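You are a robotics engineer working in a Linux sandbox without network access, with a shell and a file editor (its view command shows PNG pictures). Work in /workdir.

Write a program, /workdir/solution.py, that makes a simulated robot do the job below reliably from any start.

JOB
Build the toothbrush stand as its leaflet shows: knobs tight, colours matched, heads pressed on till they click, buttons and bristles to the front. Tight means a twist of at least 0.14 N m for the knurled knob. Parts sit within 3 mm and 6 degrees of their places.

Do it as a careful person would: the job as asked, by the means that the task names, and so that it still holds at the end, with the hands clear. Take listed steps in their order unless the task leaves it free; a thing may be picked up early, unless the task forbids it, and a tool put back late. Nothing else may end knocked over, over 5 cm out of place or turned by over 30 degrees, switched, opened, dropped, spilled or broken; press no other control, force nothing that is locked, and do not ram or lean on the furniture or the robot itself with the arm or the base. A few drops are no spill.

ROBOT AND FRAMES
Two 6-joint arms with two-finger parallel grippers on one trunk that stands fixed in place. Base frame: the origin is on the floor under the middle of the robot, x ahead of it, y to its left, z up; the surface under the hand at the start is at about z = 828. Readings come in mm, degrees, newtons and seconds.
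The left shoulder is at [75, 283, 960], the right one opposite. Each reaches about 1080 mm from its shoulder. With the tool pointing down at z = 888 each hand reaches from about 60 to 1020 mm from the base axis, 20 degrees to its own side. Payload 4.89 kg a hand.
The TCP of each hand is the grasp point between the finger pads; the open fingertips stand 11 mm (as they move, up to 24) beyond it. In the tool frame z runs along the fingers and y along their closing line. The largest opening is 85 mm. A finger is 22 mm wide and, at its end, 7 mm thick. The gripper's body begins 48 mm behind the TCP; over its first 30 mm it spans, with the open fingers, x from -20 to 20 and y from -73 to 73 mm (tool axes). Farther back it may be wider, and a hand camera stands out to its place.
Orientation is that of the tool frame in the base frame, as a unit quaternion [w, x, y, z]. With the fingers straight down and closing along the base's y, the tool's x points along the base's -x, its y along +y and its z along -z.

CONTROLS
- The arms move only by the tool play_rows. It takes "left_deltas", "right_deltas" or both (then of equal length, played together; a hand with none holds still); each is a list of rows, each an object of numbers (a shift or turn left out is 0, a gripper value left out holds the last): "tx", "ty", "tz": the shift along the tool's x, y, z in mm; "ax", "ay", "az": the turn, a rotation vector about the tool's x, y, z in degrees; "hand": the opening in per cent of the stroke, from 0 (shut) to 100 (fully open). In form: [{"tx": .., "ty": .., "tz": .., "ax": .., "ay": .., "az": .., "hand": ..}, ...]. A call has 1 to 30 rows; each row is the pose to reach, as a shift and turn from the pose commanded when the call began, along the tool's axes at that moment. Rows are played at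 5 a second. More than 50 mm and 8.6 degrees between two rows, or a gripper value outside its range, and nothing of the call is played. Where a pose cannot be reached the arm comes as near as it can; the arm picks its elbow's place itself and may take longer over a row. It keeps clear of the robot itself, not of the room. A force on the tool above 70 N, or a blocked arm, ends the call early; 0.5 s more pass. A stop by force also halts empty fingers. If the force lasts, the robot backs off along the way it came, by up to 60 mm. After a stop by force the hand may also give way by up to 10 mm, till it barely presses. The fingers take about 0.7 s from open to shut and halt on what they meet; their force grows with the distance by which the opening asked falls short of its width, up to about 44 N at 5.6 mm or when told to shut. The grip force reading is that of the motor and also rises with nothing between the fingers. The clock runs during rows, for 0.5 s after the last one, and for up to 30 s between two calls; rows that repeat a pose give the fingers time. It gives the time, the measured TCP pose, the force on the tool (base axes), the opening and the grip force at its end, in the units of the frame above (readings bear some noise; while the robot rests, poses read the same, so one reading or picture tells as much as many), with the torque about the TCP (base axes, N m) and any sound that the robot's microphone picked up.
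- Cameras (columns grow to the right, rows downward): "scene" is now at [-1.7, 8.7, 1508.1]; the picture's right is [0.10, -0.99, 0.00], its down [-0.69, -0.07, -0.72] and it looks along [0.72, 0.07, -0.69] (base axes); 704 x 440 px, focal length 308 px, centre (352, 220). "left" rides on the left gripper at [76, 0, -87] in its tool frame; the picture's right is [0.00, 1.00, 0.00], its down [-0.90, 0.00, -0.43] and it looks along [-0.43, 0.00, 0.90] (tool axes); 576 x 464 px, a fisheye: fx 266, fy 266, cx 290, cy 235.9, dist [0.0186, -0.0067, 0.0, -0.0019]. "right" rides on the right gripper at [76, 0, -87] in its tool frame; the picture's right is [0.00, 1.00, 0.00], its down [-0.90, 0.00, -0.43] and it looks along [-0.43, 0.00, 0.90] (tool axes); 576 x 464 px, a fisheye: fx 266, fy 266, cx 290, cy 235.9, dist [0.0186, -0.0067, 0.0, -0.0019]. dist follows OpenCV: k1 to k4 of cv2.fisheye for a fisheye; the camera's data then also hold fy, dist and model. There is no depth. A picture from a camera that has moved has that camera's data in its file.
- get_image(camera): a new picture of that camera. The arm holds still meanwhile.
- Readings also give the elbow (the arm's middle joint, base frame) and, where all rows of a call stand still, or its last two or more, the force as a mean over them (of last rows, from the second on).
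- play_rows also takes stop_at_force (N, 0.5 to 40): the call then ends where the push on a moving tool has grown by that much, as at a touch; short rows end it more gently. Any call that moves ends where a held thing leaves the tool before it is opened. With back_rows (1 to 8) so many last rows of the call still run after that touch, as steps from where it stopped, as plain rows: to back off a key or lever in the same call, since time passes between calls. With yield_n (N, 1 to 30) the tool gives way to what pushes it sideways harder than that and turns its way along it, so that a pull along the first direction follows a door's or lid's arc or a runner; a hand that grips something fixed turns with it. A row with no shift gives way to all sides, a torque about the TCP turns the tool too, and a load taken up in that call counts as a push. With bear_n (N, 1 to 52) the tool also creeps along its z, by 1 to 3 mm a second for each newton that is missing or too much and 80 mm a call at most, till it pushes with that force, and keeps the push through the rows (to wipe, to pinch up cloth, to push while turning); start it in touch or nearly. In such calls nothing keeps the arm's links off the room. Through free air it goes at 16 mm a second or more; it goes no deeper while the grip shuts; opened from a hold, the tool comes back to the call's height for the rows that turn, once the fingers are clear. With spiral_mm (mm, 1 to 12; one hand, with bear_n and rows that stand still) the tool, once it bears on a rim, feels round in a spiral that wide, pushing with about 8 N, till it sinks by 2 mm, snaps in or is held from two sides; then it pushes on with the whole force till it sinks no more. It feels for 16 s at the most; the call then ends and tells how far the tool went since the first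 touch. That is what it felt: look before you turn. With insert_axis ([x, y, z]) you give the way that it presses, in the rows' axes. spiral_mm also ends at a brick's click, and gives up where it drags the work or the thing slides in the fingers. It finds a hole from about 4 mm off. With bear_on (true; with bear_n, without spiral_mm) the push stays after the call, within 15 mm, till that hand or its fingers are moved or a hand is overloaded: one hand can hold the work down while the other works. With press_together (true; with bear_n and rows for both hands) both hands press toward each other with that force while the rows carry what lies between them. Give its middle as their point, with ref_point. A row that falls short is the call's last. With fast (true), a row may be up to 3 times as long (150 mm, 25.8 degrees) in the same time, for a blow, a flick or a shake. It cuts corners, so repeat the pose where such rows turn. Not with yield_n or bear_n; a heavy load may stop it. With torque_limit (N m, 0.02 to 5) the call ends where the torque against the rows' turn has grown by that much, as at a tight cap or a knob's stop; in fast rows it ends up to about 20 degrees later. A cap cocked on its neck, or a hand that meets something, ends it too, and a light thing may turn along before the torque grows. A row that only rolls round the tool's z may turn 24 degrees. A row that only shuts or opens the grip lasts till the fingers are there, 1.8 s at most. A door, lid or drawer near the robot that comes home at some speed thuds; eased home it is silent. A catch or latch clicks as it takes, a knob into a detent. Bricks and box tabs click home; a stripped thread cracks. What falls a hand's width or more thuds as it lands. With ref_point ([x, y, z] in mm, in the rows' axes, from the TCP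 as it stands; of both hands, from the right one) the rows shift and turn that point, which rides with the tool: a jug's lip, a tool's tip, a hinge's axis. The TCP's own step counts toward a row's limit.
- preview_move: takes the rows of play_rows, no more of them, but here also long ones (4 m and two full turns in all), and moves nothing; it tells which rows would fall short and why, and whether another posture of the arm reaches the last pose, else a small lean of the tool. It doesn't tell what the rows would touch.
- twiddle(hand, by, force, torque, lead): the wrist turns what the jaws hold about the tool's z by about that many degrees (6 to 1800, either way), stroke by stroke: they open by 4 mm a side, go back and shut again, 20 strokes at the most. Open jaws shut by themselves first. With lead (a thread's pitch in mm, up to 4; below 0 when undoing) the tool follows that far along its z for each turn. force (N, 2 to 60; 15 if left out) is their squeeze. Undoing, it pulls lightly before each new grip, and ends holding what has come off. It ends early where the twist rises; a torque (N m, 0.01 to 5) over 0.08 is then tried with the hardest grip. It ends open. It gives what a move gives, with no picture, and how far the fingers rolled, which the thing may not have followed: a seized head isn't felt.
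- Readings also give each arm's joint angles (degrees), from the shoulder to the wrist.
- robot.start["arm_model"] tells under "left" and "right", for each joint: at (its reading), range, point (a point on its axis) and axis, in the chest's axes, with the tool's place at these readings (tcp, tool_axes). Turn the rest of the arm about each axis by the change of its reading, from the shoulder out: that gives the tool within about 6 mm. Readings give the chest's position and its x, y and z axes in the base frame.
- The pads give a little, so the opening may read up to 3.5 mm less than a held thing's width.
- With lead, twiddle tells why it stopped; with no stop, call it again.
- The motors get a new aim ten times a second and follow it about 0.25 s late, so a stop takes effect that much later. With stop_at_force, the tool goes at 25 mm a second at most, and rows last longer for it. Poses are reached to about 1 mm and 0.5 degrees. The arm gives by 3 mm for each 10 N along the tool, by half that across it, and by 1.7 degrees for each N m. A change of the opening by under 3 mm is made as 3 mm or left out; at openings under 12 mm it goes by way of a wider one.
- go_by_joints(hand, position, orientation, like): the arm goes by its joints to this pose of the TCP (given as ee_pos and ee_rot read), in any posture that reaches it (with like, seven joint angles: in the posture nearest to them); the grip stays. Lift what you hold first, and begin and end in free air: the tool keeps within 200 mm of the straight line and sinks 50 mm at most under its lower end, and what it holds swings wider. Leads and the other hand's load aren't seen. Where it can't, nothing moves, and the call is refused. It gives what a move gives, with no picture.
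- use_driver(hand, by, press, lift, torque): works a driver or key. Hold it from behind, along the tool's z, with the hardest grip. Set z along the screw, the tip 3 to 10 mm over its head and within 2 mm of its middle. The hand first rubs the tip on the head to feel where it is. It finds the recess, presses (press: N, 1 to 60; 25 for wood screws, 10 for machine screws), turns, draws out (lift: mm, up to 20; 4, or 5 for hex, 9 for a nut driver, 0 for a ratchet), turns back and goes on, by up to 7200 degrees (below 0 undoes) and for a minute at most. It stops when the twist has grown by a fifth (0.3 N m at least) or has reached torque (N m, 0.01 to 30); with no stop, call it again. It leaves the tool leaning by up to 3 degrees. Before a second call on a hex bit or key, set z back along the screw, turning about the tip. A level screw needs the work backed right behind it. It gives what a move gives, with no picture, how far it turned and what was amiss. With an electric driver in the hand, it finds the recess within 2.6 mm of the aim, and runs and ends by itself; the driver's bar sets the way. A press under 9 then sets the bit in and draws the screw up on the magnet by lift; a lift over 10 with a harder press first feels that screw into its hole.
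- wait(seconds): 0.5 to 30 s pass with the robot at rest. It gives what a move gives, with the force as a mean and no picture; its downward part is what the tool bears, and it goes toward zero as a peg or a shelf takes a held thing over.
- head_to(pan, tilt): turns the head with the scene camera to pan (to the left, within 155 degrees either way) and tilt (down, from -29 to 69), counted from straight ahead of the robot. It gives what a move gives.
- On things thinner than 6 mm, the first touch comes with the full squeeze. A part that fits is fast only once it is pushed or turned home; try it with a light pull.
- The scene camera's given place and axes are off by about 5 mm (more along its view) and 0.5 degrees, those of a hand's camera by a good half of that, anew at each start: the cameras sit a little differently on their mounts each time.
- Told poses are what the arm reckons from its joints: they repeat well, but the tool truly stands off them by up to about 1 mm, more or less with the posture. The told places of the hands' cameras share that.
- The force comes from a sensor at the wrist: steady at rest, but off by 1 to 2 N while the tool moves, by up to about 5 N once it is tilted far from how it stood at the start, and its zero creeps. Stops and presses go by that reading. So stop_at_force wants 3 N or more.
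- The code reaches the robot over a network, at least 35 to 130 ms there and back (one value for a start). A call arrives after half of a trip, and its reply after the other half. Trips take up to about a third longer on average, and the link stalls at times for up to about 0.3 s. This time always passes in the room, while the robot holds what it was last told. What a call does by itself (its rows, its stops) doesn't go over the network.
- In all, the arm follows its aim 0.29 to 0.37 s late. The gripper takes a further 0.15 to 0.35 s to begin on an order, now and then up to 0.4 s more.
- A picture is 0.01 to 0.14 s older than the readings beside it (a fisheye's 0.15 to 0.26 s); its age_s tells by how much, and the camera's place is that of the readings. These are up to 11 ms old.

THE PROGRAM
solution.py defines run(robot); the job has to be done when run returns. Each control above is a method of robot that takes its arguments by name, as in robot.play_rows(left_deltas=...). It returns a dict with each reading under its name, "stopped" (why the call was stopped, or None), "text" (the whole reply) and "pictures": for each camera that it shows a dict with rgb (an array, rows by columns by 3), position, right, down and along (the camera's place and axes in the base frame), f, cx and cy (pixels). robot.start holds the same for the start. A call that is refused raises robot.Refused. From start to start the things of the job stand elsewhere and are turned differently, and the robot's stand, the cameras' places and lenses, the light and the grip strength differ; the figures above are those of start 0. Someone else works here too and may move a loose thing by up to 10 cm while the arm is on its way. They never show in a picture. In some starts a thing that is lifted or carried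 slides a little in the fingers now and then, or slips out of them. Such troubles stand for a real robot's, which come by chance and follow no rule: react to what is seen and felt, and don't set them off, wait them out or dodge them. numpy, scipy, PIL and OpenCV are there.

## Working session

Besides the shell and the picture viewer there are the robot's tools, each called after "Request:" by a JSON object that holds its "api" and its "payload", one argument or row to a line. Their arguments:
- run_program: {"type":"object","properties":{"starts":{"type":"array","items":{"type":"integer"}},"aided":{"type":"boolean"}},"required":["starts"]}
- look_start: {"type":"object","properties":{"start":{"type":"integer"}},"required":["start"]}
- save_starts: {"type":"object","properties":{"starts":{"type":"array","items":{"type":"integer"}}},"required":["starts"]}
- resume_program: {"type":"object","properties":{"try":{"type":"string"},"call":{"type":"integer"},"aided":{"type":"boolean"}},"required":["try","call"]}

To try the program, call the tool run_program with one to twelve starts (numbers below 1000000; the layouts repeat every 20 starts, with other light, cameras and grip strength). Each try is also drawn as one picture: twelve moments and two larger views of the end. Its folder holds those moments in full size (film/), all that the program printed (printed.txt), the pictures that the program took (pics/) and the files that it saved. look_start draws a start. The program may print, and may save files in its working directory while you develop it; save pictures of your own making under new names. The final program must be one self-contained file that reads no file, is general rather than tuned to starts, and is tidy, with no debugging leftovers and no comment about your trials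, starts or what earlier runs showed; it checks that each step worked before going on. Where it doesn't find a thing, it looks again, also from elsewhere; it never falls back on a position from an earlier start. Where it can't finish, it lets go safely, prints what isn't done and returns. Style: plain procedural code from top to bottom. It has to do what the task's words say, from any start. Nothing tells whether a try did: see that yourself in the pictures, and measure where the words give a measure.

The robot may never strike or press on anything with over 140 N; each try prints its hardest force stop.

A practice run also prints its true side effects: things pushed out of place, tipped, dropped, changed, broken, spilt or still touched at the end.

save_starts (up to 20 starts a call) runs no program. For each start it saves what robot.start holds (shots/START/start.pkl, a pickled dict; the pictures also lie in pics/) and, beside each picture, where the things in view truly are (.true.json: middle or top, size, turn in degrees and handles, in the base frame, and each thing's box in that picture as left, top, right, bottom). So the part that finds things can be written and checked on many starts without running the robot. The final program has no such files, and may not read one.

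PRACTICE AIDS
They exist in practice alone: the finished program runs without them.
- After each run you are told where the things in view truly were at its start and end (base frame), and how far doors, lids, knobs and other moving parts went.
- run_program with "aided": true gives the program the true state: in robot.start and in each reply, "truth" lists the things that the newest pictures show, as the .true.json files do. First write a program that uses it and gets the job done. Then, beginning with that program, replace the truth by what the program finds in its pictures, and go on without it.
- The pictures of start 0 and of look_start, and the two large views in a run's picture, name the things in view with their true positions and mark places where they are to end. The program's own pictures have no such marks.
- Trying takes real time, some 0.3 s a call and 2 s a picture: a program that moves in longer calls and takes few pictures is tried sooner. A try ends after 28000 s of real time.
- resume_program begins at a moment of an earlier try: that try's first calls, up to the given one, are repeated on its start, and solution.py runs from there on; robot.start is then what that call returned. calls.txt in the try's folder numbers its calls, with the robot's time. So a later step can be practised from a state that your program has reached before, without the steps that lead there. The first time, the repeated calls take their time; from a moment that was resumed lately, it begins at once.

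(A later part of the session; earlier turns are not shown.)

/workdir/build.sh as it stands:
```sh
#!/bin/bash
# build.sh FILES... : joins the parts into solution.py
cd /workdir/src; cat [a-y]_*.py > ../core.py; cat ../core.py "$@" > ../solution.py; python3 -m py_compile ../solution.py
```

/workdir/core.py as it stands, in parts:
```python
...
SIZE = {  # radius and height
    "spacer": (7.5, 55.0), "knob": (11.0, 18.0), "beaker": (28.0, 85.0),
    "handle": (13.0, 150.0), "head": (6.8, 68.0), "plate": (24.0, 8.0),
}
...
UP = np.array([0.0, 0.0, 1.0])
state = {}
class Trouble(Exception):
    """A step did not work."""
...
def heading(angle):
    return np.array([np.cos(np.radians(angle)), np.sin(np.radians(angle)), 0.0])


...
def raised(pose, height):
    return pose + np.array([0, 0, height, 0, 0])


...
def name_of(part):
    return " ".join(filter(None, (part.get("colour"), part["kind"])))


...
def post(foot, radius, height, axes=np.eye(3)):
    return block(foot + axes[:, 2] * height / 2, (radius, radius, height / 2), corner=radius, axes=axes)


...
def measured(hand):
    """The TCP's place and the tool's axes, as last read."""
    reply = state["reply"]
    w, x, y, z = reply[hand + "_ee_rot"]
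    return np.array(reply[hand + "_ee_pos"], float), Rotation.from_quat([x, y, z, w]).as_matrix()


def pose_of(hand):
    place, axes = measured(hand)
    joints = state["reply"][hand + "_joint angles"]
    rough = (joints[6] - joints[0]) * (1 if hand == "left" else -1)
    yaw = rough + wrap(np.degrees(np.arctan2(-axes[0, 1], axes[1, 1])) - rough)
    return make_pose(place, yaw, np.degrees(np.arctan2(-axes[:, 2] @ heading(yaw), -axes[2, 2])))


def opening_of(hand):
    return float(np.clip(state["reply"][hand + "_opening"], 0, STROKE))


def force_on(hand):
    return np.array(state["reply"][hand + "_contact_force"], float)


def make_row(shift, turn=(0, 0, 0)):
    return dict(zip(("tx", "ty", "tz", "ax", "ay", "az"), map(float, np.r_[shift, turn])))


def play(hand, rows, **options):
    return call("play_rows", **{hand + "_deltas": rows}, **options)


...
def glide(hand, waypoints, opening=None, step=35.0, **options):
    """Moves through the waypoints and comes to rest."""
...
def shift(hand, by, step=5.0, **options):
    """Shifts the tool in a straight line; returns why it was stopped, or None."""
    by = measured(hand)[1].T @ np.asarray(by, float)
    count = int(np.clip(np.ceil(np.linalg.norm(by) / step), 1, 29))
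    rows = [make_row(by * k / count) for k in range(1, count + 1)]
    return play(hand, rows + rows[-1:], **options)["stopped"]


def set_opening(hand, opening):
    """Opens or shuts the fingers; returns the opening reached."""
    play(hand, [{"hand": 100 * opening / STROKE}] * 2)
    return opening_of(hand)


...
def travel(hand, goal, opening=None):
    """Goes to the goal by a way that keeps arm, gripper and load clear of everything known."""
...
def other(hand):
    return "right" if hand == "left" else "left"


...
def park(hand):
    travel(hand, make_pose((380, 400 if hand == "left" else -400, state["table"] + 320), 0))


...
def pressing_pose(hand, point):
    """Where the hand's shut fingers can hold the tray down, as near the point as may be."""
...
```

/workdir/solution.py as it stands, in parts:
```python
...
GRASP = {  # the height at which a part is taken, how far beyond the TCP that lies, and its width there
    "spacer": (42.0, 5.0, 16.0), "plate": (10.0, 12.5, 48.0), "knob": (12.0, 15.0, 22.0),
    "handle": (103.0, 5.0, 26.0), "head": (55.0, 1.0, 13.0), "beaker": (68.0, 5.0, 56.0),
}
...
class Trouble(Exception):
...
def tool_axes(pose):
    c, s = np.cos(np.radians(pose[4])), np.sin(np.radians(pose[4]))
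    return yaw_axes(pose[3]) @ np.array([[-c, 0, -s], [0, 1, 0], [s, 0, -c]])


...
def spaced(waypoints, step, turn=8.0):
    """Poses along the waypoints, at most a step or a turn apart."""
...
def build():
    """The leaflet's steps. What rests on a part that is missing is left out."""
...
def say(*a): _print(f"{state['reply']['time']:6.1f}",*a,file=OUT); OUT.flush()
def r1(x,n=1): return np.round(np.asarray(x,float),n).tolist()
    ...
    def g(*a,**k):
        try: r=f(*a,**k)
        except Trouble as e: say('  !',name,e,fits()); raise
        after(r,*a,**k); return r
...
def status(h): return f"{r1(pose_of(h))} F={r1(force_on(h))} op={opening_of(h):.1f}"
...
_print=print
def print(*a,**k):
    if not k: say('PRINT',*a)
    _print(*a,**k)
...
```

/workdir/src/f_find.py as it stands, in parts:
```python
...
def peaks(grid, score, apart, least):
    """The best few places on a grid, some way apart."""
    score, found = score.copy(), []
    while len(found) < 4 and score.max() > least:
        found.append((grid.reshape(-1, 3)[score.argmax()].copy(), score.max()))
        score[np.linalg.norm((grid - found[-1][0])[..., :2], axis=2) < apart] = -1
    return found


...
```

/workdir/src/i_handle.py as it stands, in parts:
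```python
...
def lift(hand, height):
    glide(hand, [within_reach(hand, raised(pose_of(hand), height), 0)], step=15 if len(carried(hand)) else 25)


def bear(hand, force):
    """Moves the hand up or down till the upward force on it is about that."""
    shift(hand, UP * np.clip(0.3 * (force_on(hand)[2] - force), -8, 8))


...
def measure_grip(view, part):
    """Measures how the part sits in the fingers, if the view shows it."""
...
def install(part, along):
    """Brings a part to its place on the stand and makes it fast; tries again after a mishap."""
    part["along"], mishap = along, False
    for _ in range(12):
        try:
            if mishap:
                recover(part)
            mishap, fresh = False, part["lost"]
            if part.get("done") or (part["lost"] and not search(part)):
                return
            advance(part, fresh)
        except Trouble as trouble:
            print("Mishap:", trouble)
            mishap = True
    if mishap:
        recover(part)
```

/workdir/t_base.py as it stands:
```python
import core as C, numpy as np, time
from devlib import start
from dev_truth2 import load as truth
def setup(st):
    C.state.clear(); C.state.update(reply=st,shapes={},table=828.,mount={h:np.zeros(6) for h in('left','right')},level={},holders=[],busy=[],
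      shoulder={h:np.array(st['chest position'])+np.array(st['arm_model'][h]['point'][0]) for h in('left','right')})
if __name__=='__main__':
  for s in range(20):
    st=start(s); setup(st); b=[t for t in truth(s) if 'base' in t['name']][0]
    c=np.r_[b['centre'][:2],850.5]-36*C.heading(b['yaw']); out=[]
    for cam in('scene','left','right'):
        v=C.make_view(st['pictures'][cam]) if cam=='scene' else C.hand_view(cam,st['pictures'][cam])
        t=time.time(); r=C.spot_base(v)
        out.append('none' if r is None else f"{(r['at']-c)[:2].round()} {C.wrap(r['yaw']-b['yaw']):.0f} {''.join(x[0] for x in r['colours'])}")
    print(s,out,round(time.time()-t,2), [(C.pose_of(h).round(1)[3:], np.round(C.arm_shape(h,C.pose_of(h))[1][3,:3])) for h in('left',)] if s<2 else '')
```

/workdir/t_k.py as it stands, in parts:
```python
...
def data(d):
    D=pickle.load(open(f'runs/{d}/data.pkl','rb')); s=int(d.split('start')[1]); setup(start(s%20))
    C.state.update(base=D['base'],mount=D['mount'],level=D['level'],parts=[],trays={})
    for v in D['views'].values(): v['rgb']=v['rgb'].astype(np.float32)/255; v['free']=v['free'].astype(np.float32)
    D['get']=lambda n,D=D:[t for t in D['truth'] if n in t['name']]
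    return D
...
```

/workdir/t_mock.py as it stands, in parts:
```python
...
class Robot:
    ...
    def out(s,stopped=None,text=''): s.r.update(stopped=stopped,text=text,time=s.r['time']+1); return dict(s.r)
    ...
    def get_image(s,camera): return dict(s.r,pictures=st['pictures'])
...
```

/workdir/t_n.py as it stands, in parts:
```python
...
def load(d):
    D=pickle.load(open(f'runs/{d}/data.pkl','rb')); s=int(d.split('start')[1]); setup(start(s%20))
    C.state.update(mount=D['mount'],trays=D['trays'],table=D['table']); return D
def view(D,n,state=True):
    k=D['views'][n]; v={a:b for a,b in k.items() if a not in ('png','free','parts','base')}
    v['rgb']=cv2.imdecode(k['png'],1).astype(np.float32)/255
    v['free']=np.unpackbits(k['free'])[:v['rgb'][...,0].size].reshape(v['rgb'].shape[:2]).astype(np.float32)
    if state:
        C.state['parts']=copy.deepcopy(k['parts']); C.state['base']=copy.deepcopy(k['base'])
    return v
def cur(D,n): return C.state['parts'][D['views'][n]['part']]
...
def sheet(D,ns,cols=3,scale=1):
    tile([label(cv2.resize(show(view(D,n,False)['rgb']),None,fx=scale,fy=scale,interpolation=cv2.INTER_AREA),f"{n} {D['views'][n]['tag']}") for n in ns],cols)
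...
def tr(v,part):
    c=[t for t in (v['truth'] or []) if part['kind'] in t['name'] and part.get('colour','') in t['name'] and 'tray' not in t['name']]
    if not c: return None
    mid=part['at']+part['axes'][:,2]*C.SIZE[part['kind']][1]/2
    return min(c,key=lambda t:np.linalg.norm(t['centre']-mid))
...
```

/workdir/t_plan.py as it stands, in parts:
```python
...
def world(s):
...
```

```bash
cd /workdir && cat > src/z_jam.py <<'E'

def run(robot):
    st=robot.start
    state.update(robot=robot,reply=st,parts=[],shapes={},trays={},holders=[],busy=[],table=828.,mount={h:np.zeros(6) for h in('left','right')},shoulder={'left':np.array([60,420,960.]),'right':np.array([60,-420,960.])})
    h='left'
    def rep(t,pic=True):
        r=state['reply']; s=[]
        if pic: q=robot.get_image(camera=h); s=[(list(map(int,t['centre'])),int(t['yaw']),t['tilt']) for t in q.get('truth',[]) if 'spacer' in t['name'] and t['centre'][1]>500 or 'tray' in t['name']]
        _print(t,r1(force_on(h),0),r[h+'_ft_torque'][0],opening_of(h),'R',round(force_on('right')[2]),*s)
    place0,axes0=measured(h); pivot=np.r_[place0[:2],841.]; across=np.array([1.,0,0])
    now=[0.,0.]
    def pose(a,up):
        R=Rotation.from_rotvec(across*a,degrees=True).as_matrix(); return pivot+R@(place0-pivot)+UP*up,R@axes0
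    def go(a,up,**k):
        p,A=pose(*now); n=int(max(1,np.ceil(abs(a-now[0])/8))); rows=[]
        for i in range(1,n+1):
            q,B=pose(now[0]+(a-now[0])*i/n,now[1]+(up-now[1])*i/n); rows.append(make_row(A.T@(q-p),Rotation.from_matrix(A.T@B).as_rotvec(degrees=True)))
        now[:]=a,up; return play(h,rows)['stopped']
    a=0
    for stroke in range(12):
        sign=(-1)**stroke; go(a,7); log=[]
        while sign*now[0]<25:
            if go(now[0]+7*sign,now[1]+np.clip(0.4*(force_on(h)[2]+20),-3,8)): rep('stopped'); return
            log.append((round(now[1]),round(force_on(h)[2]),round(state['reply'][h+'_ft_torque'][0],1),round(opening_of(h))))
        _print(log); rep(f'stroke {stroke} to {now[0]}')
        if abs(log[-1][2])<0.15 and log[-1][1]>-4: break
        a=now[0]-9*sign; go(a,now[1]-8); set_opening(h,30); go(a,0); set_opening(h,0); rep('  regrip',False)
E
./build.sh dev.txt z_jam.py
```

```text
(no output)
```

Request:
{"api": "resume_program", "payload": {
  "try": "017_start33",
  "call": 75,
  "aided": true
}}

```text
start 33: the program ran to its end; ended at 230 s after 84 calls; force stops 0; side effects: tb tray is still touched; tb spacer1 is still touched; picture: runs/019_start33/film.png
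truly, at the start (base frame, mm): toothbrush stand base middle [738.0, 121.0, 876.0], turned -86.0 degrees; spacer tube middle [647.0, 439.0, 859.0], turned 85.0 degrees; spacer tube middle [632.0, 546.0, 860.0], turned 157.0 degrees; bamboo rack plate middle [795.0, 460.0, 850.0], turned -90.0 degrees; rinsing beaker middle [690.0, 365.0, 874.0], turned -132.0 degrees; blue brush handle middle [748.0, -241.0, 907.0], turned -94.0 degrees; pink brush handle middle [756.0, -117.0, 907.0], turned -94.0 degrees; green brush handle middle [745.0, -303.0, 907.0], turned -94.0 degrees; orange brush handle middle [752.0, -179.0, 907.0], turned -94.0 degrees; knurled knob middle [675.0, 490.0, 841.0], turned -90.0 degrees; knurled knob middle [730.0, 490.0, 841.0], turned -90.0 degrees; blue brush head middle [656.0, -173.0, 866.0], turned -94.0 degrees; pink brush head middle [648.0, -297.0, 866.0], turned -94.0 degrees; green brush head middle [659.0, -111.0, 866.0], turned -94.0 degrees; orange brush head middle [652.0, -235.0, 866.0], turned -94.0 degrees; toothbrush tray middle [700.0, -207.0, 841.0], turned -94.0 degrees
truly, at the end (base frame, mm): toothbrush stand base middle [739.0, 121.0, 876.0], turned -86.0 degrees; spacer tube middle [729.0, 263.0, 877.0], turned 76.0 degrees; spacer tube middle [628.0, 533.0, 906.0], turned 162.0 degrees; bamboo rack plate middle [793.0, 465.0, 850.0], turned -88.0 degrees; rinsing beaker middle [690.0, 367.0, 874.0], turned -130.0 degrees; blue brush handle middle [748.0, -241.0, 907.0], turned -94.0 degrees; pink brush handle middle [756.0, -117.0, 907.0], turned -94.0 degrees; green brush handle middle [745.0, -303.0, 907.0], turned -94.0 degrees; orange brush handle middle [752.0, -179.0, 907.0], turned -94.0 degrees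; knurled knob middle [673.0, 492.0, 841.0], turned -89.0 degrees; knurled knob middle [728.0, 493.0, 841.0], turned -89.0 degrees; blue brush head middle [656.0, -173.0, 866.0], turned -94.0 degrees; pink brush head middle [648.0, -297.0, 866.0], turned -94.0 degrees; green brush head middle [659.0, -111.0, 866.0], turned -94.0 degrees; orange brush head middle [652.0, -235.0, 866.0], turned -94.0 degrees; stand parts tray middle [729.0, 462.0, 837.0], turned -89.0 degrees
[(9, -17, -0.9, 16), (10, -16, -1.6, 16), (12, -11, -1.5, 18), (15, -16, -1.2, 20)]
stroke 0 to 28 [7.0, 8.0, -16.0] -1.17 19.5 R 46 ([629, 538, 860], 159, 17) ([728, 461, 837], -89, 0)
  regrip [2.0, -5.0, -0.0] -0.2 15.8 R 44
[(8, -20, 0.6, 16), (8, -19, 1.0, 16), (9, -20, 0.8, 16), (9, -21, 1.2, 16), (9, -21, 1.4, 17), (8, -20, 1.5, 17), (8, -17, 1.8, 18)]
stroke 1 to -30 [-5.0, -4.0, -17.0] 1.77 17.5 R 44 ([626, 556, 860], 161, 23) ([727, 464, 837], -88, 0)
  regrip [-1.0, 4.0, 0.0] 0.06 15.8 R 44
[(8, -16, -0.6, 16), (10, -17, -0.8, 16), (11, -16, -1.0, 16), (13, -17, -1.0, 16), (14, -17, -1.2, 16), (15, -17, -1.2, 16), (16, -18, -1.5, 17)]
stroke 2 to 28 [4.0, 5.0, -18.0] -1.51 16.8 R 49 ([628, 536, 867], 160, 23) ([728, 463, 841], -89, 2)
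  regrip [-0.0, 1.0, -0.0] 0.04 15.8 R 45
[(9, -19, 0.9, 16), (9, -20, 1.0, 16), (9, -18, 1.1, 16), (10, -18, 1.1, 16), (10, -19, 1.3, 17), (11, -23, 1.5, 17), (9, -17, 1.5, 18)]
stroke 3 to -30 [-4.0, 1.0, -17.0] 1.48 18.2 R 45 ([627, 556, 862], 161, 23) ([728, 463, 837], -89, 0)
  regrip [-0.0, 4.0, -1.0] 0.0 15.8 R 45
[(8, -17, -0.7, 16), (9, -18, -0.5, 16), (10, -17, -0.8, 16), (12, -17, -1.0, 16), (13, -16, -1.1, 16), (14, -17, -1.3, 16), (15, -18, -1.3, 16)]
stroke 4 to 28 [6.0, 4.0, -18.0] -1.26 16.5 R 48 ([627, 535, 867], 161, 24) ([728, 463, 840], -88, 1)
  regrip [0.0, 0.0, 0.0] 0.04 15.8 R 45
[(8, -22, 0.8, 16), (7, -18, 0.8, 16), (7, -19, 0.9, 16), (8, -18, 1.1, 16), (8, -19, 1.2, 16), (9, -21, 1.5, 17), (9, -17, 1.4, 17)]
stroke 5 to -30 [-7.0, -1.0, -17.0] 1.43 17.2 R 45 ([627, 557, 863], 161, 25) ([728, 464, 837], -88, 0)
  regrip [-0.0, 3.0, -0.0] -0.13 15.8 R 44
[(8, -17, -0.6, 16), (10, -16, -0.9, 16), (11, -1, -0.1, 16), (19, 0, -0.0, 16), (27, -1, -0.1, 16), (34, 0, -0.1, 16), (42, 0, 0.1, 16)]
stroke 6 to 28 [0.0, -0.0, -0.0] 0.07 15.8 R 45 ([628, 533, 906], 162, 28) ([729, 462, 837], -89, 0)
```

```bash
cd /workdir && ls runs | tail -4 && grep -n "def bear" -A34 src/i_handle.py && grep -n "def advance" -A36 src/i_handle.py && grep -n "def build" -A22 src/j_main.py && cat src/z_jam.py | head -5
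```

```text
016_start34
017_start33
018_start33
019_start33
71:def bear(hand, force):
72-    """Moves the hand up or down till the upward force on it is about that."""
73-    shift(hand, UP * np.clip(0.3 * (force_on(hand)[2] - force), -8, 8))
74-
75-
76-def work_loose(part):
77-    """Pulls and rocks a held part off the tray's rim, while the other hand holds the tray down."""
78-    hand, helper, foot = part["held"], other(part["held"]), in_hand(part)
79-    across = measured(hand)[1].T @ heading(rim_through(part) + 90)
80-    rows = [make_row((0, 0, 0), 14 * np.sin(np.pi * k / 7) * across) for k in range(1, 15)]
81-    state["busy"] = [post(foot, 35, 80), post(foot + UP * 80, 100, 400)]
82-    try:
83-        pose = pressing_pose(helper, foot)
84-        travel(helper, raised(pose, 40), 0)
85-        glide(helper, [raised(pose, 8), raised(pose, -10)])
86-        for _ in range(5):
87-            bear(helper, 48)
88-        for _ in range(25):
89-            bear(hand, -20)
90-            if in_hand(part)[2] > foot[2] + TRAY_RIM and force_on(hand)[2] > -2:
91-                return
92-            play(hand, rows, ref_point=list(map(float, part["grip"][0])))
93-        raise Trouble("the %s is stuck" % name_of(part))
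94-    finally:
95-        lift(helper, 60)
96-        park(helper)
97-        state["busy"] = []
98-
99-
100-def measure_grip(view, part):
101-    """Measures how the part sits in the fingers, if the view shows it."""
102-    hand = part["held"]
103-    in_hand(part)
104-    at, axes, share, _ = fit_outline([view], outline_of(part), part["at"], part["axes"], GRIP_PLAY[part["kind"]],
105-                                     (5, 2.5, 1.5), yaw_axes(pose_of(hand)[3]))
316:def advance(part, fresh):
317-    """Takes the part a step on: to a better place for a new grip, or to its seat, where it is made fast."""
318-    kind, seat = part["kind"], seat_target(part)
319-    if not part.get("placed"):
320-        hand, pose, target, yaw = plan_for(part, seat)
321-        if not take(hand, part, pose, fresh):
322-            return
323-        if rim_through(part) is not None:
324-            work_loose(part)
325-        lift(hand, 35)
326-        if target is not seat:
327-            set_down(part, target, yaw)
328-            return
329-        insert(part, yaw)
330-        in_hand(part)
331-        part["placed"] = True
332-    if kind == "knob":
333-        tighten(part)
334-        return
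335-    if kind == "head":
336-        press_head(part)
337-    if part.get("held"):
338-        let_go(part)
339-    views = [look(state["working"])]
340-    if kind == "beaker":
341-        views += locate_stand(state["working"])
342-    inspect(views, part)
343-    if not part["done"]:
344-        raise Trouble("the %s is not seen to be home" % name_of(part))
345-
346-
347-def recover(part):
348-    """Frees the hand after a mishap, and finds out where the stand is and whether the part is on it."""
349-    hand, kind = state["working"], part["kind"]
350-    call("wait", seconds=1.0)
351-    seat, entry, _, _ = seat_target(part)
352-    if part.get("held"):
15:def build():
16-    """The leaflet's steps. What rests on a part that is missing is left out."""
17-    survey()
18-    rods = sorted(RODS, key=lambda along: -on_base(along)[1])
19-    for kind, order, places in (("spacer", 1, rods), ("plate", 0, [0.0]), ("knob", 0, rods)):
20-        parts = [part for part in parts_of(kind) if not part["lost"]]
21-        parts.sort(key=lambda part: (rim_through(part) is not None, -part["at"][order]))
22-        parts += parts_of(kind, lost=True)
23-        for along, part in zip(places, parts):
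24-            install(part, along)
25-            if not part.get("placed"):
26-                return
27-    discs = sorted(zip(DISCS, state["base"]["colours"]), key=lambda disc: -on_base(disc[0])[1])
28-    for along, colour in discs:
29-        install(parts_of("handle", colour=colour)[0], along)
30-    for along, colour in discs:
31-        if parts_of("handle", colour=colour, done=True):
32-            install(parts_of("head", colour=colour)[0], along)
33-    install(parts_of("beaker")[0], RING)
34-
35-
36-def withdraw():
37-    """Puts down what is still held and takes the hand out of the way."""

def run(robot):
    st=robot.start
    state.update(robot=robot,reply=st,parts=[],shapes={},trays={},holders=[],busy=[],table=828.,mount={h:np.zeros(6) for h in('left','right')},shoulder={'left':np.array([60,420,960.]),'right':np.array([60,-420,960.])})
    h='left'
```

```bash
cd /workdir && python3 - <<'E'
s=open('src/i_handle.py').read()
a=s.index('def bear(hand, force):'); b=s.index('def measure_grip(view, part):')
s=s[:a]+'''def sideways_lean(hand):
    return np.degrees(np.arcsin(measured(hand)[1][2, 1]))


def rock(hand, part, by, rise):
    """Leans the hand sideways about the foot of the part in its fingers, and raises it."""
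    move = np.array([UP * rise, heading(pose_of(hand)[3]) * by]) @ measured(hand)[1]
    count, pivot = int(abs(by) / 8) + 1, part["grip"][0] + 9 * part["grip"][1][:, 2]
    if play(hand, [make_row(*move * k / count) for k in range(1, count + 1)], ref_point=pivot.tolist())["stopped"]:
        raise Trouble("the %s hand was stopped while rocking the %s" % (hand, name_of(part)))


def rock_out(hand, part):
    """Pulls at a wedged part and rocks it from side to side, with a new grip for each stroke, till it is free."""
    for way in (1, -1) * 10:
        rise = 7.0
        rock(hand, part, 0, rise)
        for _ in range(14):
            loose, far_enough = np.linalg.norm(force_on(hand)) < 7, way * sideways_lean(hand) > 24
            if loose and rise > 24:
                return
            if far_enough and not loose:
                break
            more = np.clip(0.4 * (force_on(hand)[2] + 20), -3, 8)
            rock(hand, part, 0 if far_enough else 7 * way, more)
            rise += more
        rock(hand, part, -9 * way, -8)
        set_opening(hand, 30)
        rock(hand, part, 0, 8 - rise)
        set_opening(hand, 0)
    raise Trouble("the %s is stuck" % name_of(part))


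def work_loose(part):
    """Gets a gripped part off the tray's rim, while the other hand holds the tray down."""
    hand, helper, foot = part["held"], other(part["held"]), part["at"]
    state["busy"] = [post(foot, 35, 80), post(foot + UP * 80, 100, 400)]
    try:
        pose = pressing_pose(helper, foot)
        travel(helper, raised(pose, 40), 0)
        glide(helper, [raised(pose, 8), raised(pose, -10)])
        for _ in range(5):
            shift(helper, -UP * np.clip(0.3 * (48 - force_on(helper)[2]), -8, 8))
        rock_out(hand, part)
    except Trouble:
        part["held"] = False
        set_opening(hand, 45)
        raise
    finally:
        rock(hand, part, -sideways_lean(hand), 25)
        lift(helper, 70)
        park(helper)
        state["busy"] = []


'''+s[b:]
old='''    part["along"], mishap = along, False
    for _ in range(12):
        try:
'''
assert old in s
s=s.replace(old,'''    part["along"], mishap, deadline = along, False, state["reply"]["time"] + 700
    for _ in range(12):
        if state["reply"]["time"] > deadline:
            break
        try:
''')
open('src/i_handle.py','w').write(s)
E
./build.sh dev.txt && python3 t_mock.py 3 0.1 2>&1 | tail -2; rm -f out.txt
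cat > t_x.py <<'E'
from t_n import *
D=load('016_start31')
for n in range(19,28): print(n,D['views'][n]['tag'])
print(open('runs/016_start31/out.txt').read().split('INSTALL')[0][-1500:])
sheet(D,[21,22,23])
E
python3 t_x.py
```

```text
Mishap: the left hand was stopped: held thing left
The stand is built.
19 look_around/calibrate
20 look_around/survey_tray
21 look_around/survey_tray
22 look_around/survey_tray
23 look_around/survey_tray
24 look_around/search
25 look_around/search
26 look_around/search
27 look_around/examine
6.8, 832.3] err [-0.3, 0.2, 0.3] yaw -0.0 lean 0.0/0 0.67(152) v11
  40.5  find blue head True [715.3, -336.4, 832.3] err [1.3, -0.4, 0.3] yaw 0.0 lean 0.0/0 0.76(131) v11
  40.5  find pink head True [715.0, -460.0, 832.3] err [1.0, 0.0, 0.3] yaw -0.0 lean 0.0/0 0.71(123) v11
  40.5  find green head True [715.5, -274.8, 832.3] err [0.5, -0.8, 0.3] yaw 0.0 lean 0.0/0 0.77(133) v11
  40.5  find orange head True [715.3, -398.4, 832.3] err [1.3, -0.4, 0.3] yaw 0.0 lean 0.0/0 0.71(122) v11
  71.0 mount left True [0.84, 2.66, 2.95, -0.03, 0.02, 0.17] [776.1, 5.0, 849.7] -91.71
  74.1 tray ([760.0, 294.0, 827.2], -94.0)
  83.3  find plate True [825.7, 288.9, 845.2] err [-0.3, -0.1, -0.8] yaw -0.5 lean 0.1/0 0.83(460) v23
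  83.3  find beaker True [725.4, 232.0, 831.2] err [-0.6, -0.0, -0.3] yaw 4.0 lean 0.0/0 0.82(178) v23
  83.3  find spacer True [729.6, 406.1, 831.2] err [-0.4, 0.1, -0.3] yaw -103.0 lean 0.0/0 0.97(139) v23
  83.3  find spacer False 0.0  0.22(31) 0.27(39) 0.27(39) v23
  83.3  find knob True [708.2, 328.4, 831.2] err [-0.8, 0.4, -0.8] yaw 4.0 lean 0.0/0 0.88(52) v23
  83.3  find knob True [763.1, 323.8, 831.2] err [-0.9, -0.2, -0.8] yaw 4.0 lean 0.0/0 0.95(54) v23
  94.1  find spacer True [680.0, 394.8, 831.2] err [-0.0, -0.2, -0.3] yaw -4.0 lean 0.0/0 0.23(33) 0.80(115) v26
 114.5  find spacer True [679.9, 394.7, 831.2] err [-0.1, -0.3, -0.3] yaw -4.0 lean 0.0/0 0.86(206) v31
 114.5  examined True err [-0.1, -0.3, -0.3] yaw -4.0 lean 0.0/0 [-0.0, -0.0, 1.0]
 114.5 
```

View /workdir/v/a.png

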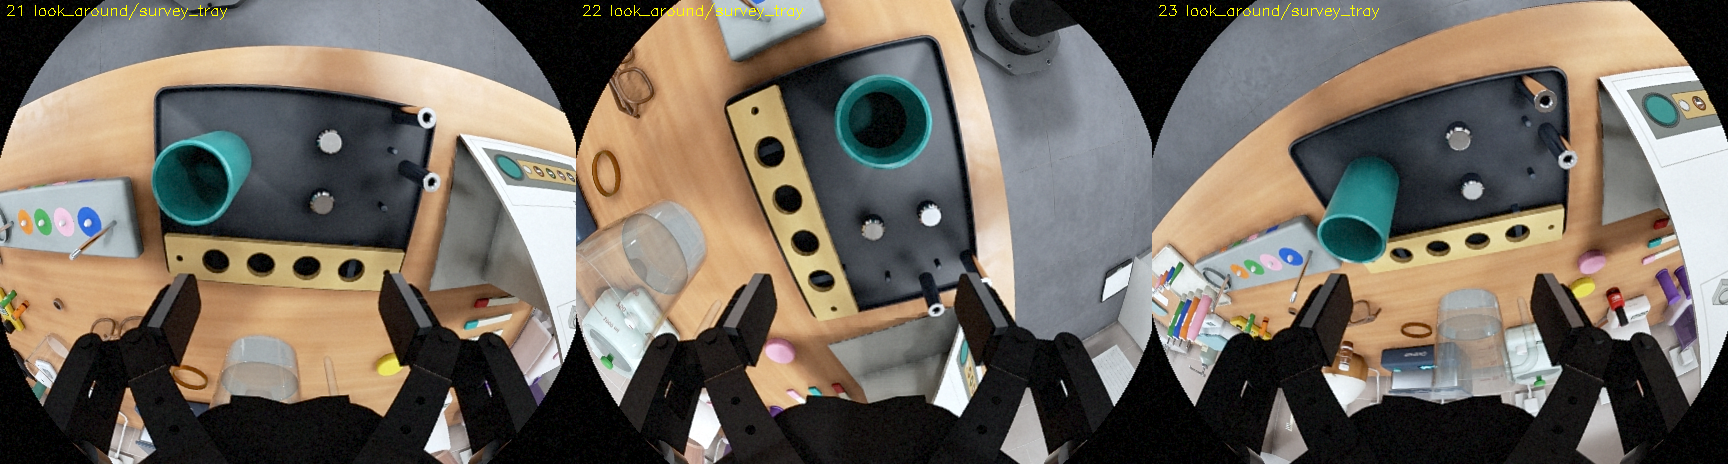

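```bash
cd /workdir && sed -i 's/while len(found) < 4 and score.max() > least:/while len(found) < 6 and score.max() > least:/' src/f_find.py && grep -l "left the tool" runs/*/out.txt runs/*/printed.txt 2>/dev/null; for f in $(grep -l "left the tool" runs/0{0,1}[0-6,9]*/out.txt); do echo == $f; grep -B6 -A4 -m1 "left the tool" $f | cut -c1-230; done; echo; for d in runs/01[136]*; do echo $d $(grep " grip " $d/out.txt | awk '{print}' | wc -l) $(grep -c "took True" $d/out.txt); done
```

```text
runs/009_start12/out.txt
runs/013_start13/out.txt
runs/017_start33/out.txt
runs/013_start13/printed.txt
== runs/009_start12/out.txt
down: t=6.9 [671.3, -205.7, 940.1, 0.0, 0.0] F=[0.2, -0.3, 0.2] M=[0.07, 0.04, 0.02] op=44.5 g=0.0
shut: t=8.8 [671.2, -205.7, 940.2, 0.0, 0.0] F=[0.6, 0.1, 0.7] M=[0.0, 0.08, 0.02] op=25.9 g=44.3
    H0shut pink brush handle ([671.0, -206.0, 907.0], -90.0, 1)
up: t=11.1 [670.5, -204.6, 1049.6, 0.0, 0.0] F=[-0.1, 0.2, -1.4] M=[-0.03, -0.01, -0.01] op=25.9 g=44.7
    H0held pink brush handle ([671.0, -205.0, 1017.0], -90.0, 1)
over: t=14.5 [636.9, 87.4, 1013.9, 5.8, 0.0] F=[0.0, 0.2, -0.6] M=[-0.02, 0.02, 0.01] op=0.0 g=35.3
     ['heard: thud', 'stopped in row 14 (right hand): the held thing left the tool; the commanded pose is now the measured one']
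    H0over pink brush handle ([601.0, 172.0, 863.0], -158.0, 90)
try: t=16.7 [636.8, 87.1, 994.0, 5.8, -0.1] F=[-0.2, 0.0, 0.1] M=[-0.01, -0.01, 0.01] op=0.0 g=35.4
    H0try pink brush handle ([601.0, 172.0, 863.0], -158.0, 90)
more: t=18.0 [636.9, 87.2, 989.9, 5.8, -0.1] F=[0.1, 0.4, 0.2] M=[-0.06, 0.02, 0.01] op=0.0 g=35.2
== runs/013_start13/out.txt
 104.6     > play_rows ['left hand out of reach, approached as far as the arm can: row 9 (row 9: joint 3 at its end (1 is at the shoulder); short by 8.0 mm and 2.0 degrees)', 'stops so far: 1, the hardest at 71 N', 'stopped in row
 104.6   ! travel the left hand was stopped: stopped in row 9 (left hand): the force on the tool passed its limit at 71 N (the readings are from after the stop); the commanded pose is now the measured one 
 104.6 PRINT Mishap: the left hand was stopped: stopped in row 9 (left hand): the force on the tool passed its limit at 71 N (the readings are from after the stop); the commanded pose is now the measured one
 104.6 RECOVER [887.3, 167.3, 1037.5, 9.8, -5.2] F=[3.9, 1.8, 3.4] op=12.8
 106.1     > wait ['stops so far: 1, the hardest at 71 N']
 107.5     > play_rows ['stops so far: 1, the hardest at 71 N']
 110.2     > play_rows ['stops so far: 1, the hardest at 71 N', 'stopped in row 11 (left hand): the held thing left the tool; the commanded pose is now the measured one']
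 110.2   ! travel the left hand was stopped: stopped in row 11 (left hand): the held thing left the tool; the commanded pose is now the measured one 
 110.2 PRINT Mishap: the left hand was stopped: stopped in row 11 (left hand): the held thing left the tool; the commanded pose is now the measured one
 110.2 RECOVER [665.7, 4.1, 905.6, 14.6, -0.9] F=[0.6, 0.2, 0.3] op=0.0
 111.8     > wait ['stops so far: 1, the hardest at 71 N']

runs/011_start0 0 0
runs/011_start12 0 0
runs/011_start17 16 12
runs/011_start4 23 22
runs/013_start13 0 1
runs/013_start18 17 15
runs/013_start2 4 3
runs/013_start5 18 14
runs/016_start26 19 14
runs/016_start29 16 14
runs/016_start31 16 14
runs/016_start34 15 14
```

```bash
cd /workdir && cat > t_x.py <<'E'
# how far did parts slide in the fingers between grasp and hover?
from t_n import *
import glob
for f in sorted(glob.glob('runs/01[36]*/data.pkl')):
    run=f.split('/')[1]; D=load(run); out=[]
    for n,k in enumerate(D['views']):
        if not k['tag'].startswith('hover'): continue
        v=view(D,n); p=cur(D,n); place,ax=v['tool']; g=p['grip']; at,axes=place+ax@g[0],ax@g[1]
        t=tr(v,dict(p,at=at,axes=axes))
        if t is None: continue
        e=(t['centre']-(at+axes[:,2]*C.SIZE[p['kind']][1]/2))@ax
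        if np.linalg.norm(e)>2.2 or t['tilt']>1: out.append(f"{p['kind']}{np.round(e).astype(int).tolist()}t{t['tilt']}")
    print(run,*out)
E
python3 t_x.py
```

```text
013_start13 spacer[2, -1, -2]t20
013_start18 head[-4, 0, 0]t1 head[-3, 1, 0]t0
013_start2
013_start5
016_start26
016_start29
016_start31
016_start34
```

```bash
cd /workdir && cat > mkdrop.py <<'E'
"""mkdrop.py 'layout:kindN@frac,...' ... : dev build that opens the fingers in mid-carry, to practise the recovery."""
import sys,subprocess,numpy as np,t_plan,core
table={}
for a in sys.argv[1:]:
    s,spec=a.split(':'); t_plan.world(int(s)%20); b=core.state['base']
    table[(round(b['at'][0]),round(b['at'][1]),round(b['yaw']))]={d.split('@')[0]:float(d.split('@')[1]) for d in spec.split(',') if d}
open('src/z_drop.py','w').write('''
DROPS=%r
SEEN={}
_glide=glide
def glide(hand,waypoints,opening=None,step=35.,**o):
    held=[p for p in state['parts'] if p.get('held')==hand]
    if held and 'hover' in [f.function for f in _insp.stack(0)[1:4]] and not held[0].get('devseen'):
        p=held[0]; p['devseen']=True; SEEN[p['kind']]=SEEN.get(p['kind'],0)+1; b=state['base']
        drops=DROPS[min(DROPS,key=lambda k:np.linalg.norm(np.subtract(k,(*b['at'][:2],b['yaw']))))]
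        frac=drops.get(p['kind']+str(SEEN[p['kind']]))
        if frac is not None:
            start=pose_of(hand); poses=spaced([start]+list(waypoints),step); k=min(int(frac*len(poses)),27); poses=(poses+poses[-1:]*3)[:k+3]
            place,axes=measured(hand)
            rows=[make_row(axes.T@(q[:3]-place),Rotation.from_matrix(axes.T@tool_axes(q)).as_rotvec(degrees=True)) for q in poses]
            rows[k]['hand']=min(100,(GRASP[p['kind']][2]+9)/.85); play(hand,rows); set_opening(hand,0)
            q=state['robot'].get_image(camera=hand)
            say('DROPPED',name_of(p),status(hand),[(t['centre'],t['yaw'],t['tilt']) for t in q.get('truth',[]) if p['kind'] in t['name'] and p.get('colour','') in t['name']])
            raise Trouble('dev drop')
    _glide(hand,waypoints,opening,step,**o)
_call2=call
def call(name,**k):
    return {'text':'torque asked'} if name=='twiddle' else _call2(name,**k)
'''%table)
subprocess.run('./build.sh dev.txt z_drop.py && sed -i "s/turned + sweep < 5.3 \* 360/turned < 300/" solution.py',shell=True)
E
python3 mkdrop.py 0:spacer1@0.5,handle2@0.7,head1@0.4 7:knob1@0.4,handle1@0.3,beaker1@0.3 10:plate1@0.5,head2@0.8,handle4@0.5 13:knob2@0.8,head3@0.15,beaker1@0.7 && grep -c "turned < 300" solution.py && python3 t_mock.py 0 0.0 2>&1 | tail -5; rm -f out.txt
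```

```text
1
Mishap: dev drop
Mishap: dev drop
Mishap: dev drop
Mishap: the orange head is not seen to be home
The stand is built.
/workdir/mkdrop.py:30: SyntaxWarning: invalid escape sequence '\*'
  subprocess.run('./build.sh dev.txt z_drop.py && sed -i "s/turned + sweep < 5.3 \* 360/turned < 300/" solution.py',shell=True)
```

Request:
{"api": "run_program", "payload": {
  "starts": [40,47,50,53],
  "aided": true
}}

```text
start 40: the program ran to its end; ended at 341 s after 169 calls; force stops 0; side effects: none; picture: runs/020_start40/film.png
truly, at the start (base frame, mm): toothbrush stand base middle [659.0, 78.0, 876.0], turned -86.0 degrees; spacer tube middle [650.0, 508.0, 859.0], turned -160.0 degrees; spacer tube middle [627.0, 396.0, 859.0], turned 177.0 degrees; bamboo rack plate middle [743.0, 390.0, 850.0], turned -94.0 degrees; rinsing beaker middle [632.0, 307.0, 874.0], turned 148.0 degrees; blue brush handle middle [699.0, -291.0, 907.0], turned -88.0 degrees; pink brush handle middle [694.0, -168.0, 907.0], turned -88.0 degrees; green brush handle middle [702.0, -353.0, 907.0], turned -88.0 degrees; orange brush handle middle [696.0, -229.0, 907.0], turned -88.0 degrees; knurled knob middle [625.0, 428.0, 841.0], turned -94.0 degrees; knurled knob middle [680.0, 424.0, 841.0], turned -94.0 degrees; blue brush head middle [599.0, -234.0, 866.0], turned -88.0 degrees; pink brush head middle [605.0, -357.0, 866.0], turned -88.0 degrees; green brush head middle [597.0, -172.0, 866.0], turned -88.0 degrees; orange brush head middle [602.0, -296.0, 866.0], turned -88.0 degrees; stand parts tray middle [678.0, 394.0, 837.0], turned -94.0 degrees
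truly, at the end (base frame, mm): toothbrush stand base middle [659.0, 78.0, 876.0], turned -86.0 degrees; spacer tube middle [578.0, 378.0, 868.0], turned -173.0 degrees; spacer tube middle [627.0, 396.0, 859.0], turned 177.0 degrees; bamboo rack plate middle [743.0, 390.0, 850.0], turned -94.0 degrees; rinsing beaker middle [632.0, 307.0, 874.0], turned 148.0 degrees; blue brush handle middle [699.0, -291.0, 907.0], turned -88.0 degrees; pink brush handle middle [694.0, -168.0, 907.0], turned -88.0 degrees; green brush handle middle [702.0, -353.0, 907.0], turned -88.0 degrees; orange brush handle middle [696.0, -229.0, 907.0], turned -88.0 degrees; knurled knob middle [625.0, 428.0, 841.0], turned -94.0 degrees; blue brush head middle [599.0, -234.0, 866.0], turned -88.0 degrees; pink brush head middle [605.0, -357.0, 866.0], turned -88.0 degrees; green brush head middle [597.0, -172.0, 866.0], turned -88.0 degrees; orange brush head middle [602.0, -296.0, 866.0], turned -88.0 degrees; stand parts tray middle [678.0, 394.0, 837.0], turned -94.0 degrees; toothbrush tray middle [648.0, -263.0, 841.0], turned -88.0 degrees
truly, parts that move: battery tester test button slides from 0 (shut) to 3 (open) mm: -0 at the start, -0 to -0 on the way, -0 at the end; ultraviolet box start button slides from 0 (shut) to 3 (open) mm: -0 at the start, -0 to -0 on the way, -0 at the end; ultraviolet box lid turns from 0 (shut) to 100 (open) degrees: -0 at the start, -0 to -0 on the way, -0 at the end
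Mishap: dev drop
Not done: spacer, spacer, plate, knob, knob, blue handle, pink handle, green handle, orange handle, blue head, pink head, green head, orange head, beaker

start 47: the program ran to its end; ended at 802 s after 401 calls; force stops 0; side effects: none; picture: runs/020_start47/film.png
truly, at the start (base frame, mm): toothbrush stand base middle [654.0, 28.0, 876.0], turned -95.0 degrees; spacer tube middle [655.0, 314.0, 859.0], turned 103.0 degrees; spacer tube middle [612.0, 459.0, 859.0], turned 119.0 degrees; bamboo rack plate middle [728.0, 347.0, 850.0], turned -93.0 degrees; rinsing beaker middle [600.0, 257.0, 874.0], turned 23.0 degrees; blue brush handle middle [726.0, -324.0, 907.0], turned -89.0 degrees; pink brush handle middle [724.0, -200.0, 907.0], turned -89.0 degrees; green brush handle middle [727.0, -386.0, 907.0], turned -89.0 degrees; orange brush handle middle [725.0, -262.0, 907.0], turned -89.0 degrees; knurled knob middle [619.0, 391.0, 841.0], turned -164.0 degrees; knurled knob middle [669.0, 399.0, 841.0], turned 5.0 degrees; blue brush head middle [628.0, -263.0, 866.0], turned -89.0 degrees; pink brush head middle [630.0, -387.0, 866.0], turned -89.0 degrees; green brush head middle [627.0, -201.0, 866.0], turned -89.0 degrees; orange brush head middle [629.0, -325.0, 866.0], turned -89.0 degrees; stand parts tray middle [663.0, 350.0, 837.0], turned -93.0 degrees
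truly, at the end (base frame, mm): toothbrush stand base middle [654.0, 28.0, 876.0], turned -95.0 degrees; spacer tube middle [649.0, -42.0, 877.0], turned 104.0 degrees; spacer tube middle [666.0, 169.0, 877.0], turned 163.0 degrees; bamboo rack plate middle [657.0, 63.0, 909.0], turned -95.0 degrees; rinsing beaker middle [445.0, 235.0, 28.0], turned 46.0 degrees; blue brush handle middle [663.0, 130.0, 925.0], turned -96.0 degrees; pink brush handle middle [660.0, 86.0, 925.0], turned -95.0 degrees; green brush handle middle [655.0, 41.0, 925.0], turned -95.0 degrees; orange brush handle middle [652.0, -4.0, 925.0], turned -95.0 degrees; knurled knob middle [649.0, -42.0, 927.0], turned -116.0 degrees; knurled knob middle [665.0, 169.0, 927.0], turned 54.0 degrees; blue brush head middle [661.0, 131.0, 1014.0], turned -95.0 degrees; pink brush head middle [658.0, 86.0, 1014.0], turned -94.0 degrees; green brush head middle [653.0, 41.0, 1014.0], turned -95.0 degrees; orange brush head middle [650.0, -4.0, 1014.0], turned -95.0 degrees; stand parts tray middle [663.0, 350.0, 837.0], turned -93.0 degrees
truly, parts that move: ultraviolet box lid turns from 0 (shut) to 100 (open) degrees: -0 at the start, -0 to -0 on the way, -0 at the end; ultraviolet box start button slides from 0 (shut) to 3 (open) mm: -0 at the start, -0 to -0 on the way, -0 at the end
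Mishap: the spacer is not where it was
Mishap: dev drop
Mishap: dev drop
Mishap: dev drop
Not done: beaker

start 50: the program ran to its end; ended at 554 s after 263 calls; force stops 0; side effects: none; picture: runs/020_start50/film.png
truly, at the start (base frame, mm): toothbrush stand base middle [697.0, 88.0, 876.0], turned -90.0 degrees; spacer tube middle [623.0, 465.0, 859.0], turned -120.0 degrees; spacer tube middle [716.0, 520.0, 859.0], turned 86.0 degrees; bamboo rack plate middle [775.0, 403.0, 850.0], turned -90.0 degrees; rinsing beaker middle [679.0, 312.0, 874.0], turned 40.0 degrees; blue brush handle middle [763.0, -291.0, 907.0], turned -95.0 degrees; pink brush handle middle [773.0, -167.0, 907.0], turned -95.0 degrees; green brush handle middle [757.0, -352.0, 907.0], turned -95.0 degrees; orange brush handle middle [768.0, -229.0, 907.0], turned -95.0 degrees; knurled knob middle [655.0, 433.0, 841.0], turned -90.0 degrees; knurled knob middle [710.0, 433.0, 841.0], turned -90.0 degrees; blue brush head middle [671.0, -221.0, 866.0], turned -95.0 degrees; pink brush head middle [661.0, -344.0, 866.0], turned -95.0 degrees; green brush head middle [676.0, -159.0, 866.0], turned -95.0 degrees; orange brush head middle [666.0, -283.0, 866.0], turned -95.0 degrees; stand parts tray middle [710.0, 403.0, 837.0], turned -90.0 degrees
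truly, at the end (base frame, mm): toothbrush stand base middle [697.0, 88.0, 876.0], turned -90.0 degrees; spacer tube middle [623.0, 465.0, 859.0], turned -120.0 degrees; spacer tube middle [716.0, 520.0, 859.0], turned 86.0 degrees; bamboo rack plate middle [775.0, 403.0, 850.0], turned -90.0 degrees; rinsing beaker middle [679.0, 312.0, 874.0], turned 40.0 degrees; blue brush handle middle [763.0, -291.0, 907.0], turned -95.0 degrees; pink brush handle middle [773.0, -167.0, 907.0], turned -95.0 degrees; green brush handle middle [757.0, -352.0, 907.0], turned -95.0 degrees; orange brush handle middle [768.0, -229.0, 907.0], turned -95.0 degrees; knurled knob middle [655.0, 433.0, 841.0], turned -90.0 degrees; knurled knob middle [710.0, 433.0, 841.0], turned -90.0 degrees; blue brush head middle [671.0, -221.0, 866.0], turned -95.0 degrees; pink brush head middle [661.0, -344.0, 866.0], turned -95.0 degrees; green brush head middle [676.0, -159.0, 866.0], turned -95.0 degrees; orange brush head middle [666.0, -283.0, 866.0], turned -95.0 degrees
Mishap: there is no way to take the spacer
Mishap: there is no way to take the spacer
Mishap: there is no way to take the spacer
Mishap: there is no way to take the spacer
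Mishap: there is no way to take the spacer
Mishap: there is no way to take the spacer
Mishap: there is no way to take the spacer
Mishap: there is no way to take the spacer
Mishap: there is no way to take the spacer
Mishap: there is no way to take the spacer
Mishap: there is no way to take the spacer
Mishap: there is no way to take the spacer
Not done: spacer, spacer, plate, knob, knob, blue handle, pink handle, green handle, orange handle, blue head, pink head, green head, orange head, beaker

start 53: the program ran to its end; ended at 1117 s after 625 calls; force stops 0; side effects: none; picture: runs/020_start53/film.png
truly, at the start (base frame, mm): toothbrush stand base middle [738.0, 121.0, 876.0], turned -86.0 degrees; spacer tube middle [647.0, 439.0, 859.0], turned 85.0 degrees; spacer tube middle [632.0, 546.0, 860.0], turned 157.0 degrees; bamboo rack plate middle [795.0, 460.0, 850.0], turned -90.0 degrees; rinsing beaker middle [690.0, 365.0, 874.0], turned -132.0 degrees; blue brush handle middle [748.0, -241.0, 907.0], turned -94.0 degrees; pink brush handle middle [756.0, -117.0, 907.0], turned -94.0 degrees; green brush handle middle [745.0, -303.0, 907.0], turned -94.0 degrees; orange brush handle middle [752.0, -179.0, 907.0], turned -94.0 degrees; knurled knob middle [675.0, 490.0, 841.0], turned -90.0 degrees; knurled knob middle [730.0, 490.0, 841.0], turned -90.0 degrees; blue brush head middle [656.0, -173.0, 866.0], turned -94.0 degrees; pink brush head middle [648.0, -297.0, 866.0], turned -94.0 degrees; green brush head middle [659.0, -111.0, 866.0], turned -94.0 degrees; orange brush head middle [652.0, -235.0, 866.0], turned -94.0 degrees; stand parts tray middle [730.0, 460.0, 837.0], turned -90.0 degrees
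truly, at the end (base frame, mm): toothbrush stand base middle [738.0, 122.0, 876.0], turned -86.0 degrees; spacer tube middle [727.0, 263.0, 877.0], turned 84.0 degrees; spacer tube middle [743.0, 52.0, 877.0], turned 163.0 degrees; bamboo rack plate middle [735.0, 158.0, 909.0], turned -86.0 degrees; rinsing beaker middle [690.0, 368.0, 874.0], turned -129.0 degrees; blue brush handle middle [748.0, -241.0, 907.0], turned -94.0 degrees; pink brush handle middle [756.0, -117.0, 907.0], turned -94.0 degrees; green brush handle middle [745.0, -303.0, 907.0], turned -94.0 degrees; orange brush handle middle [752.0, -179.0, 907.0], turned -94.0 degrees; knurled knob middle [677.0, 117.0, 837.0], turned -84.0 degrees; knurled knob middle [727.0, 263.0, 927.0], turned -41.0 degrees; blue brush head middle [656.0, -173.0, 866.0], turned -94.0 degrees; pink brush head middle [648.0, -297.0, 866.0], turned -94.0 degrees; green brush head middle [659.0, -111.0, 866.0], turned -94.0 degrees; orange brush head middle [652.0, -235.0, 866.0], turned -94.0 degrees
truly, parts that move: battery tester test button slides from 0 (shut) to 3 (open) mm: -0 at the start, -0 to -0 on the way, -0 at the end
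Mishap: the spacer does not go into its place
Mishap: the spacer is not where it was
Mishap: dev drop
Mishap: there is no way to take the knob
Mishap: there is no way to take the knob
Mishap: there is no way to take the knob
Mishap: there is no way to take the knob
Mishap: there is no way to take the knob
Mishap: there is no way to take the knob
Mishap: there is no way to take the knob
Mishap: there is no way to take the knob
Mishap: there is no way to take the knob
Mishap: there is no way to take the knob
Mishap: there is no way to take the knob
Not done: knob, blue handle, pink handle, green handle, orange handle, blue head, pink head, green head, orange head, beaker
```

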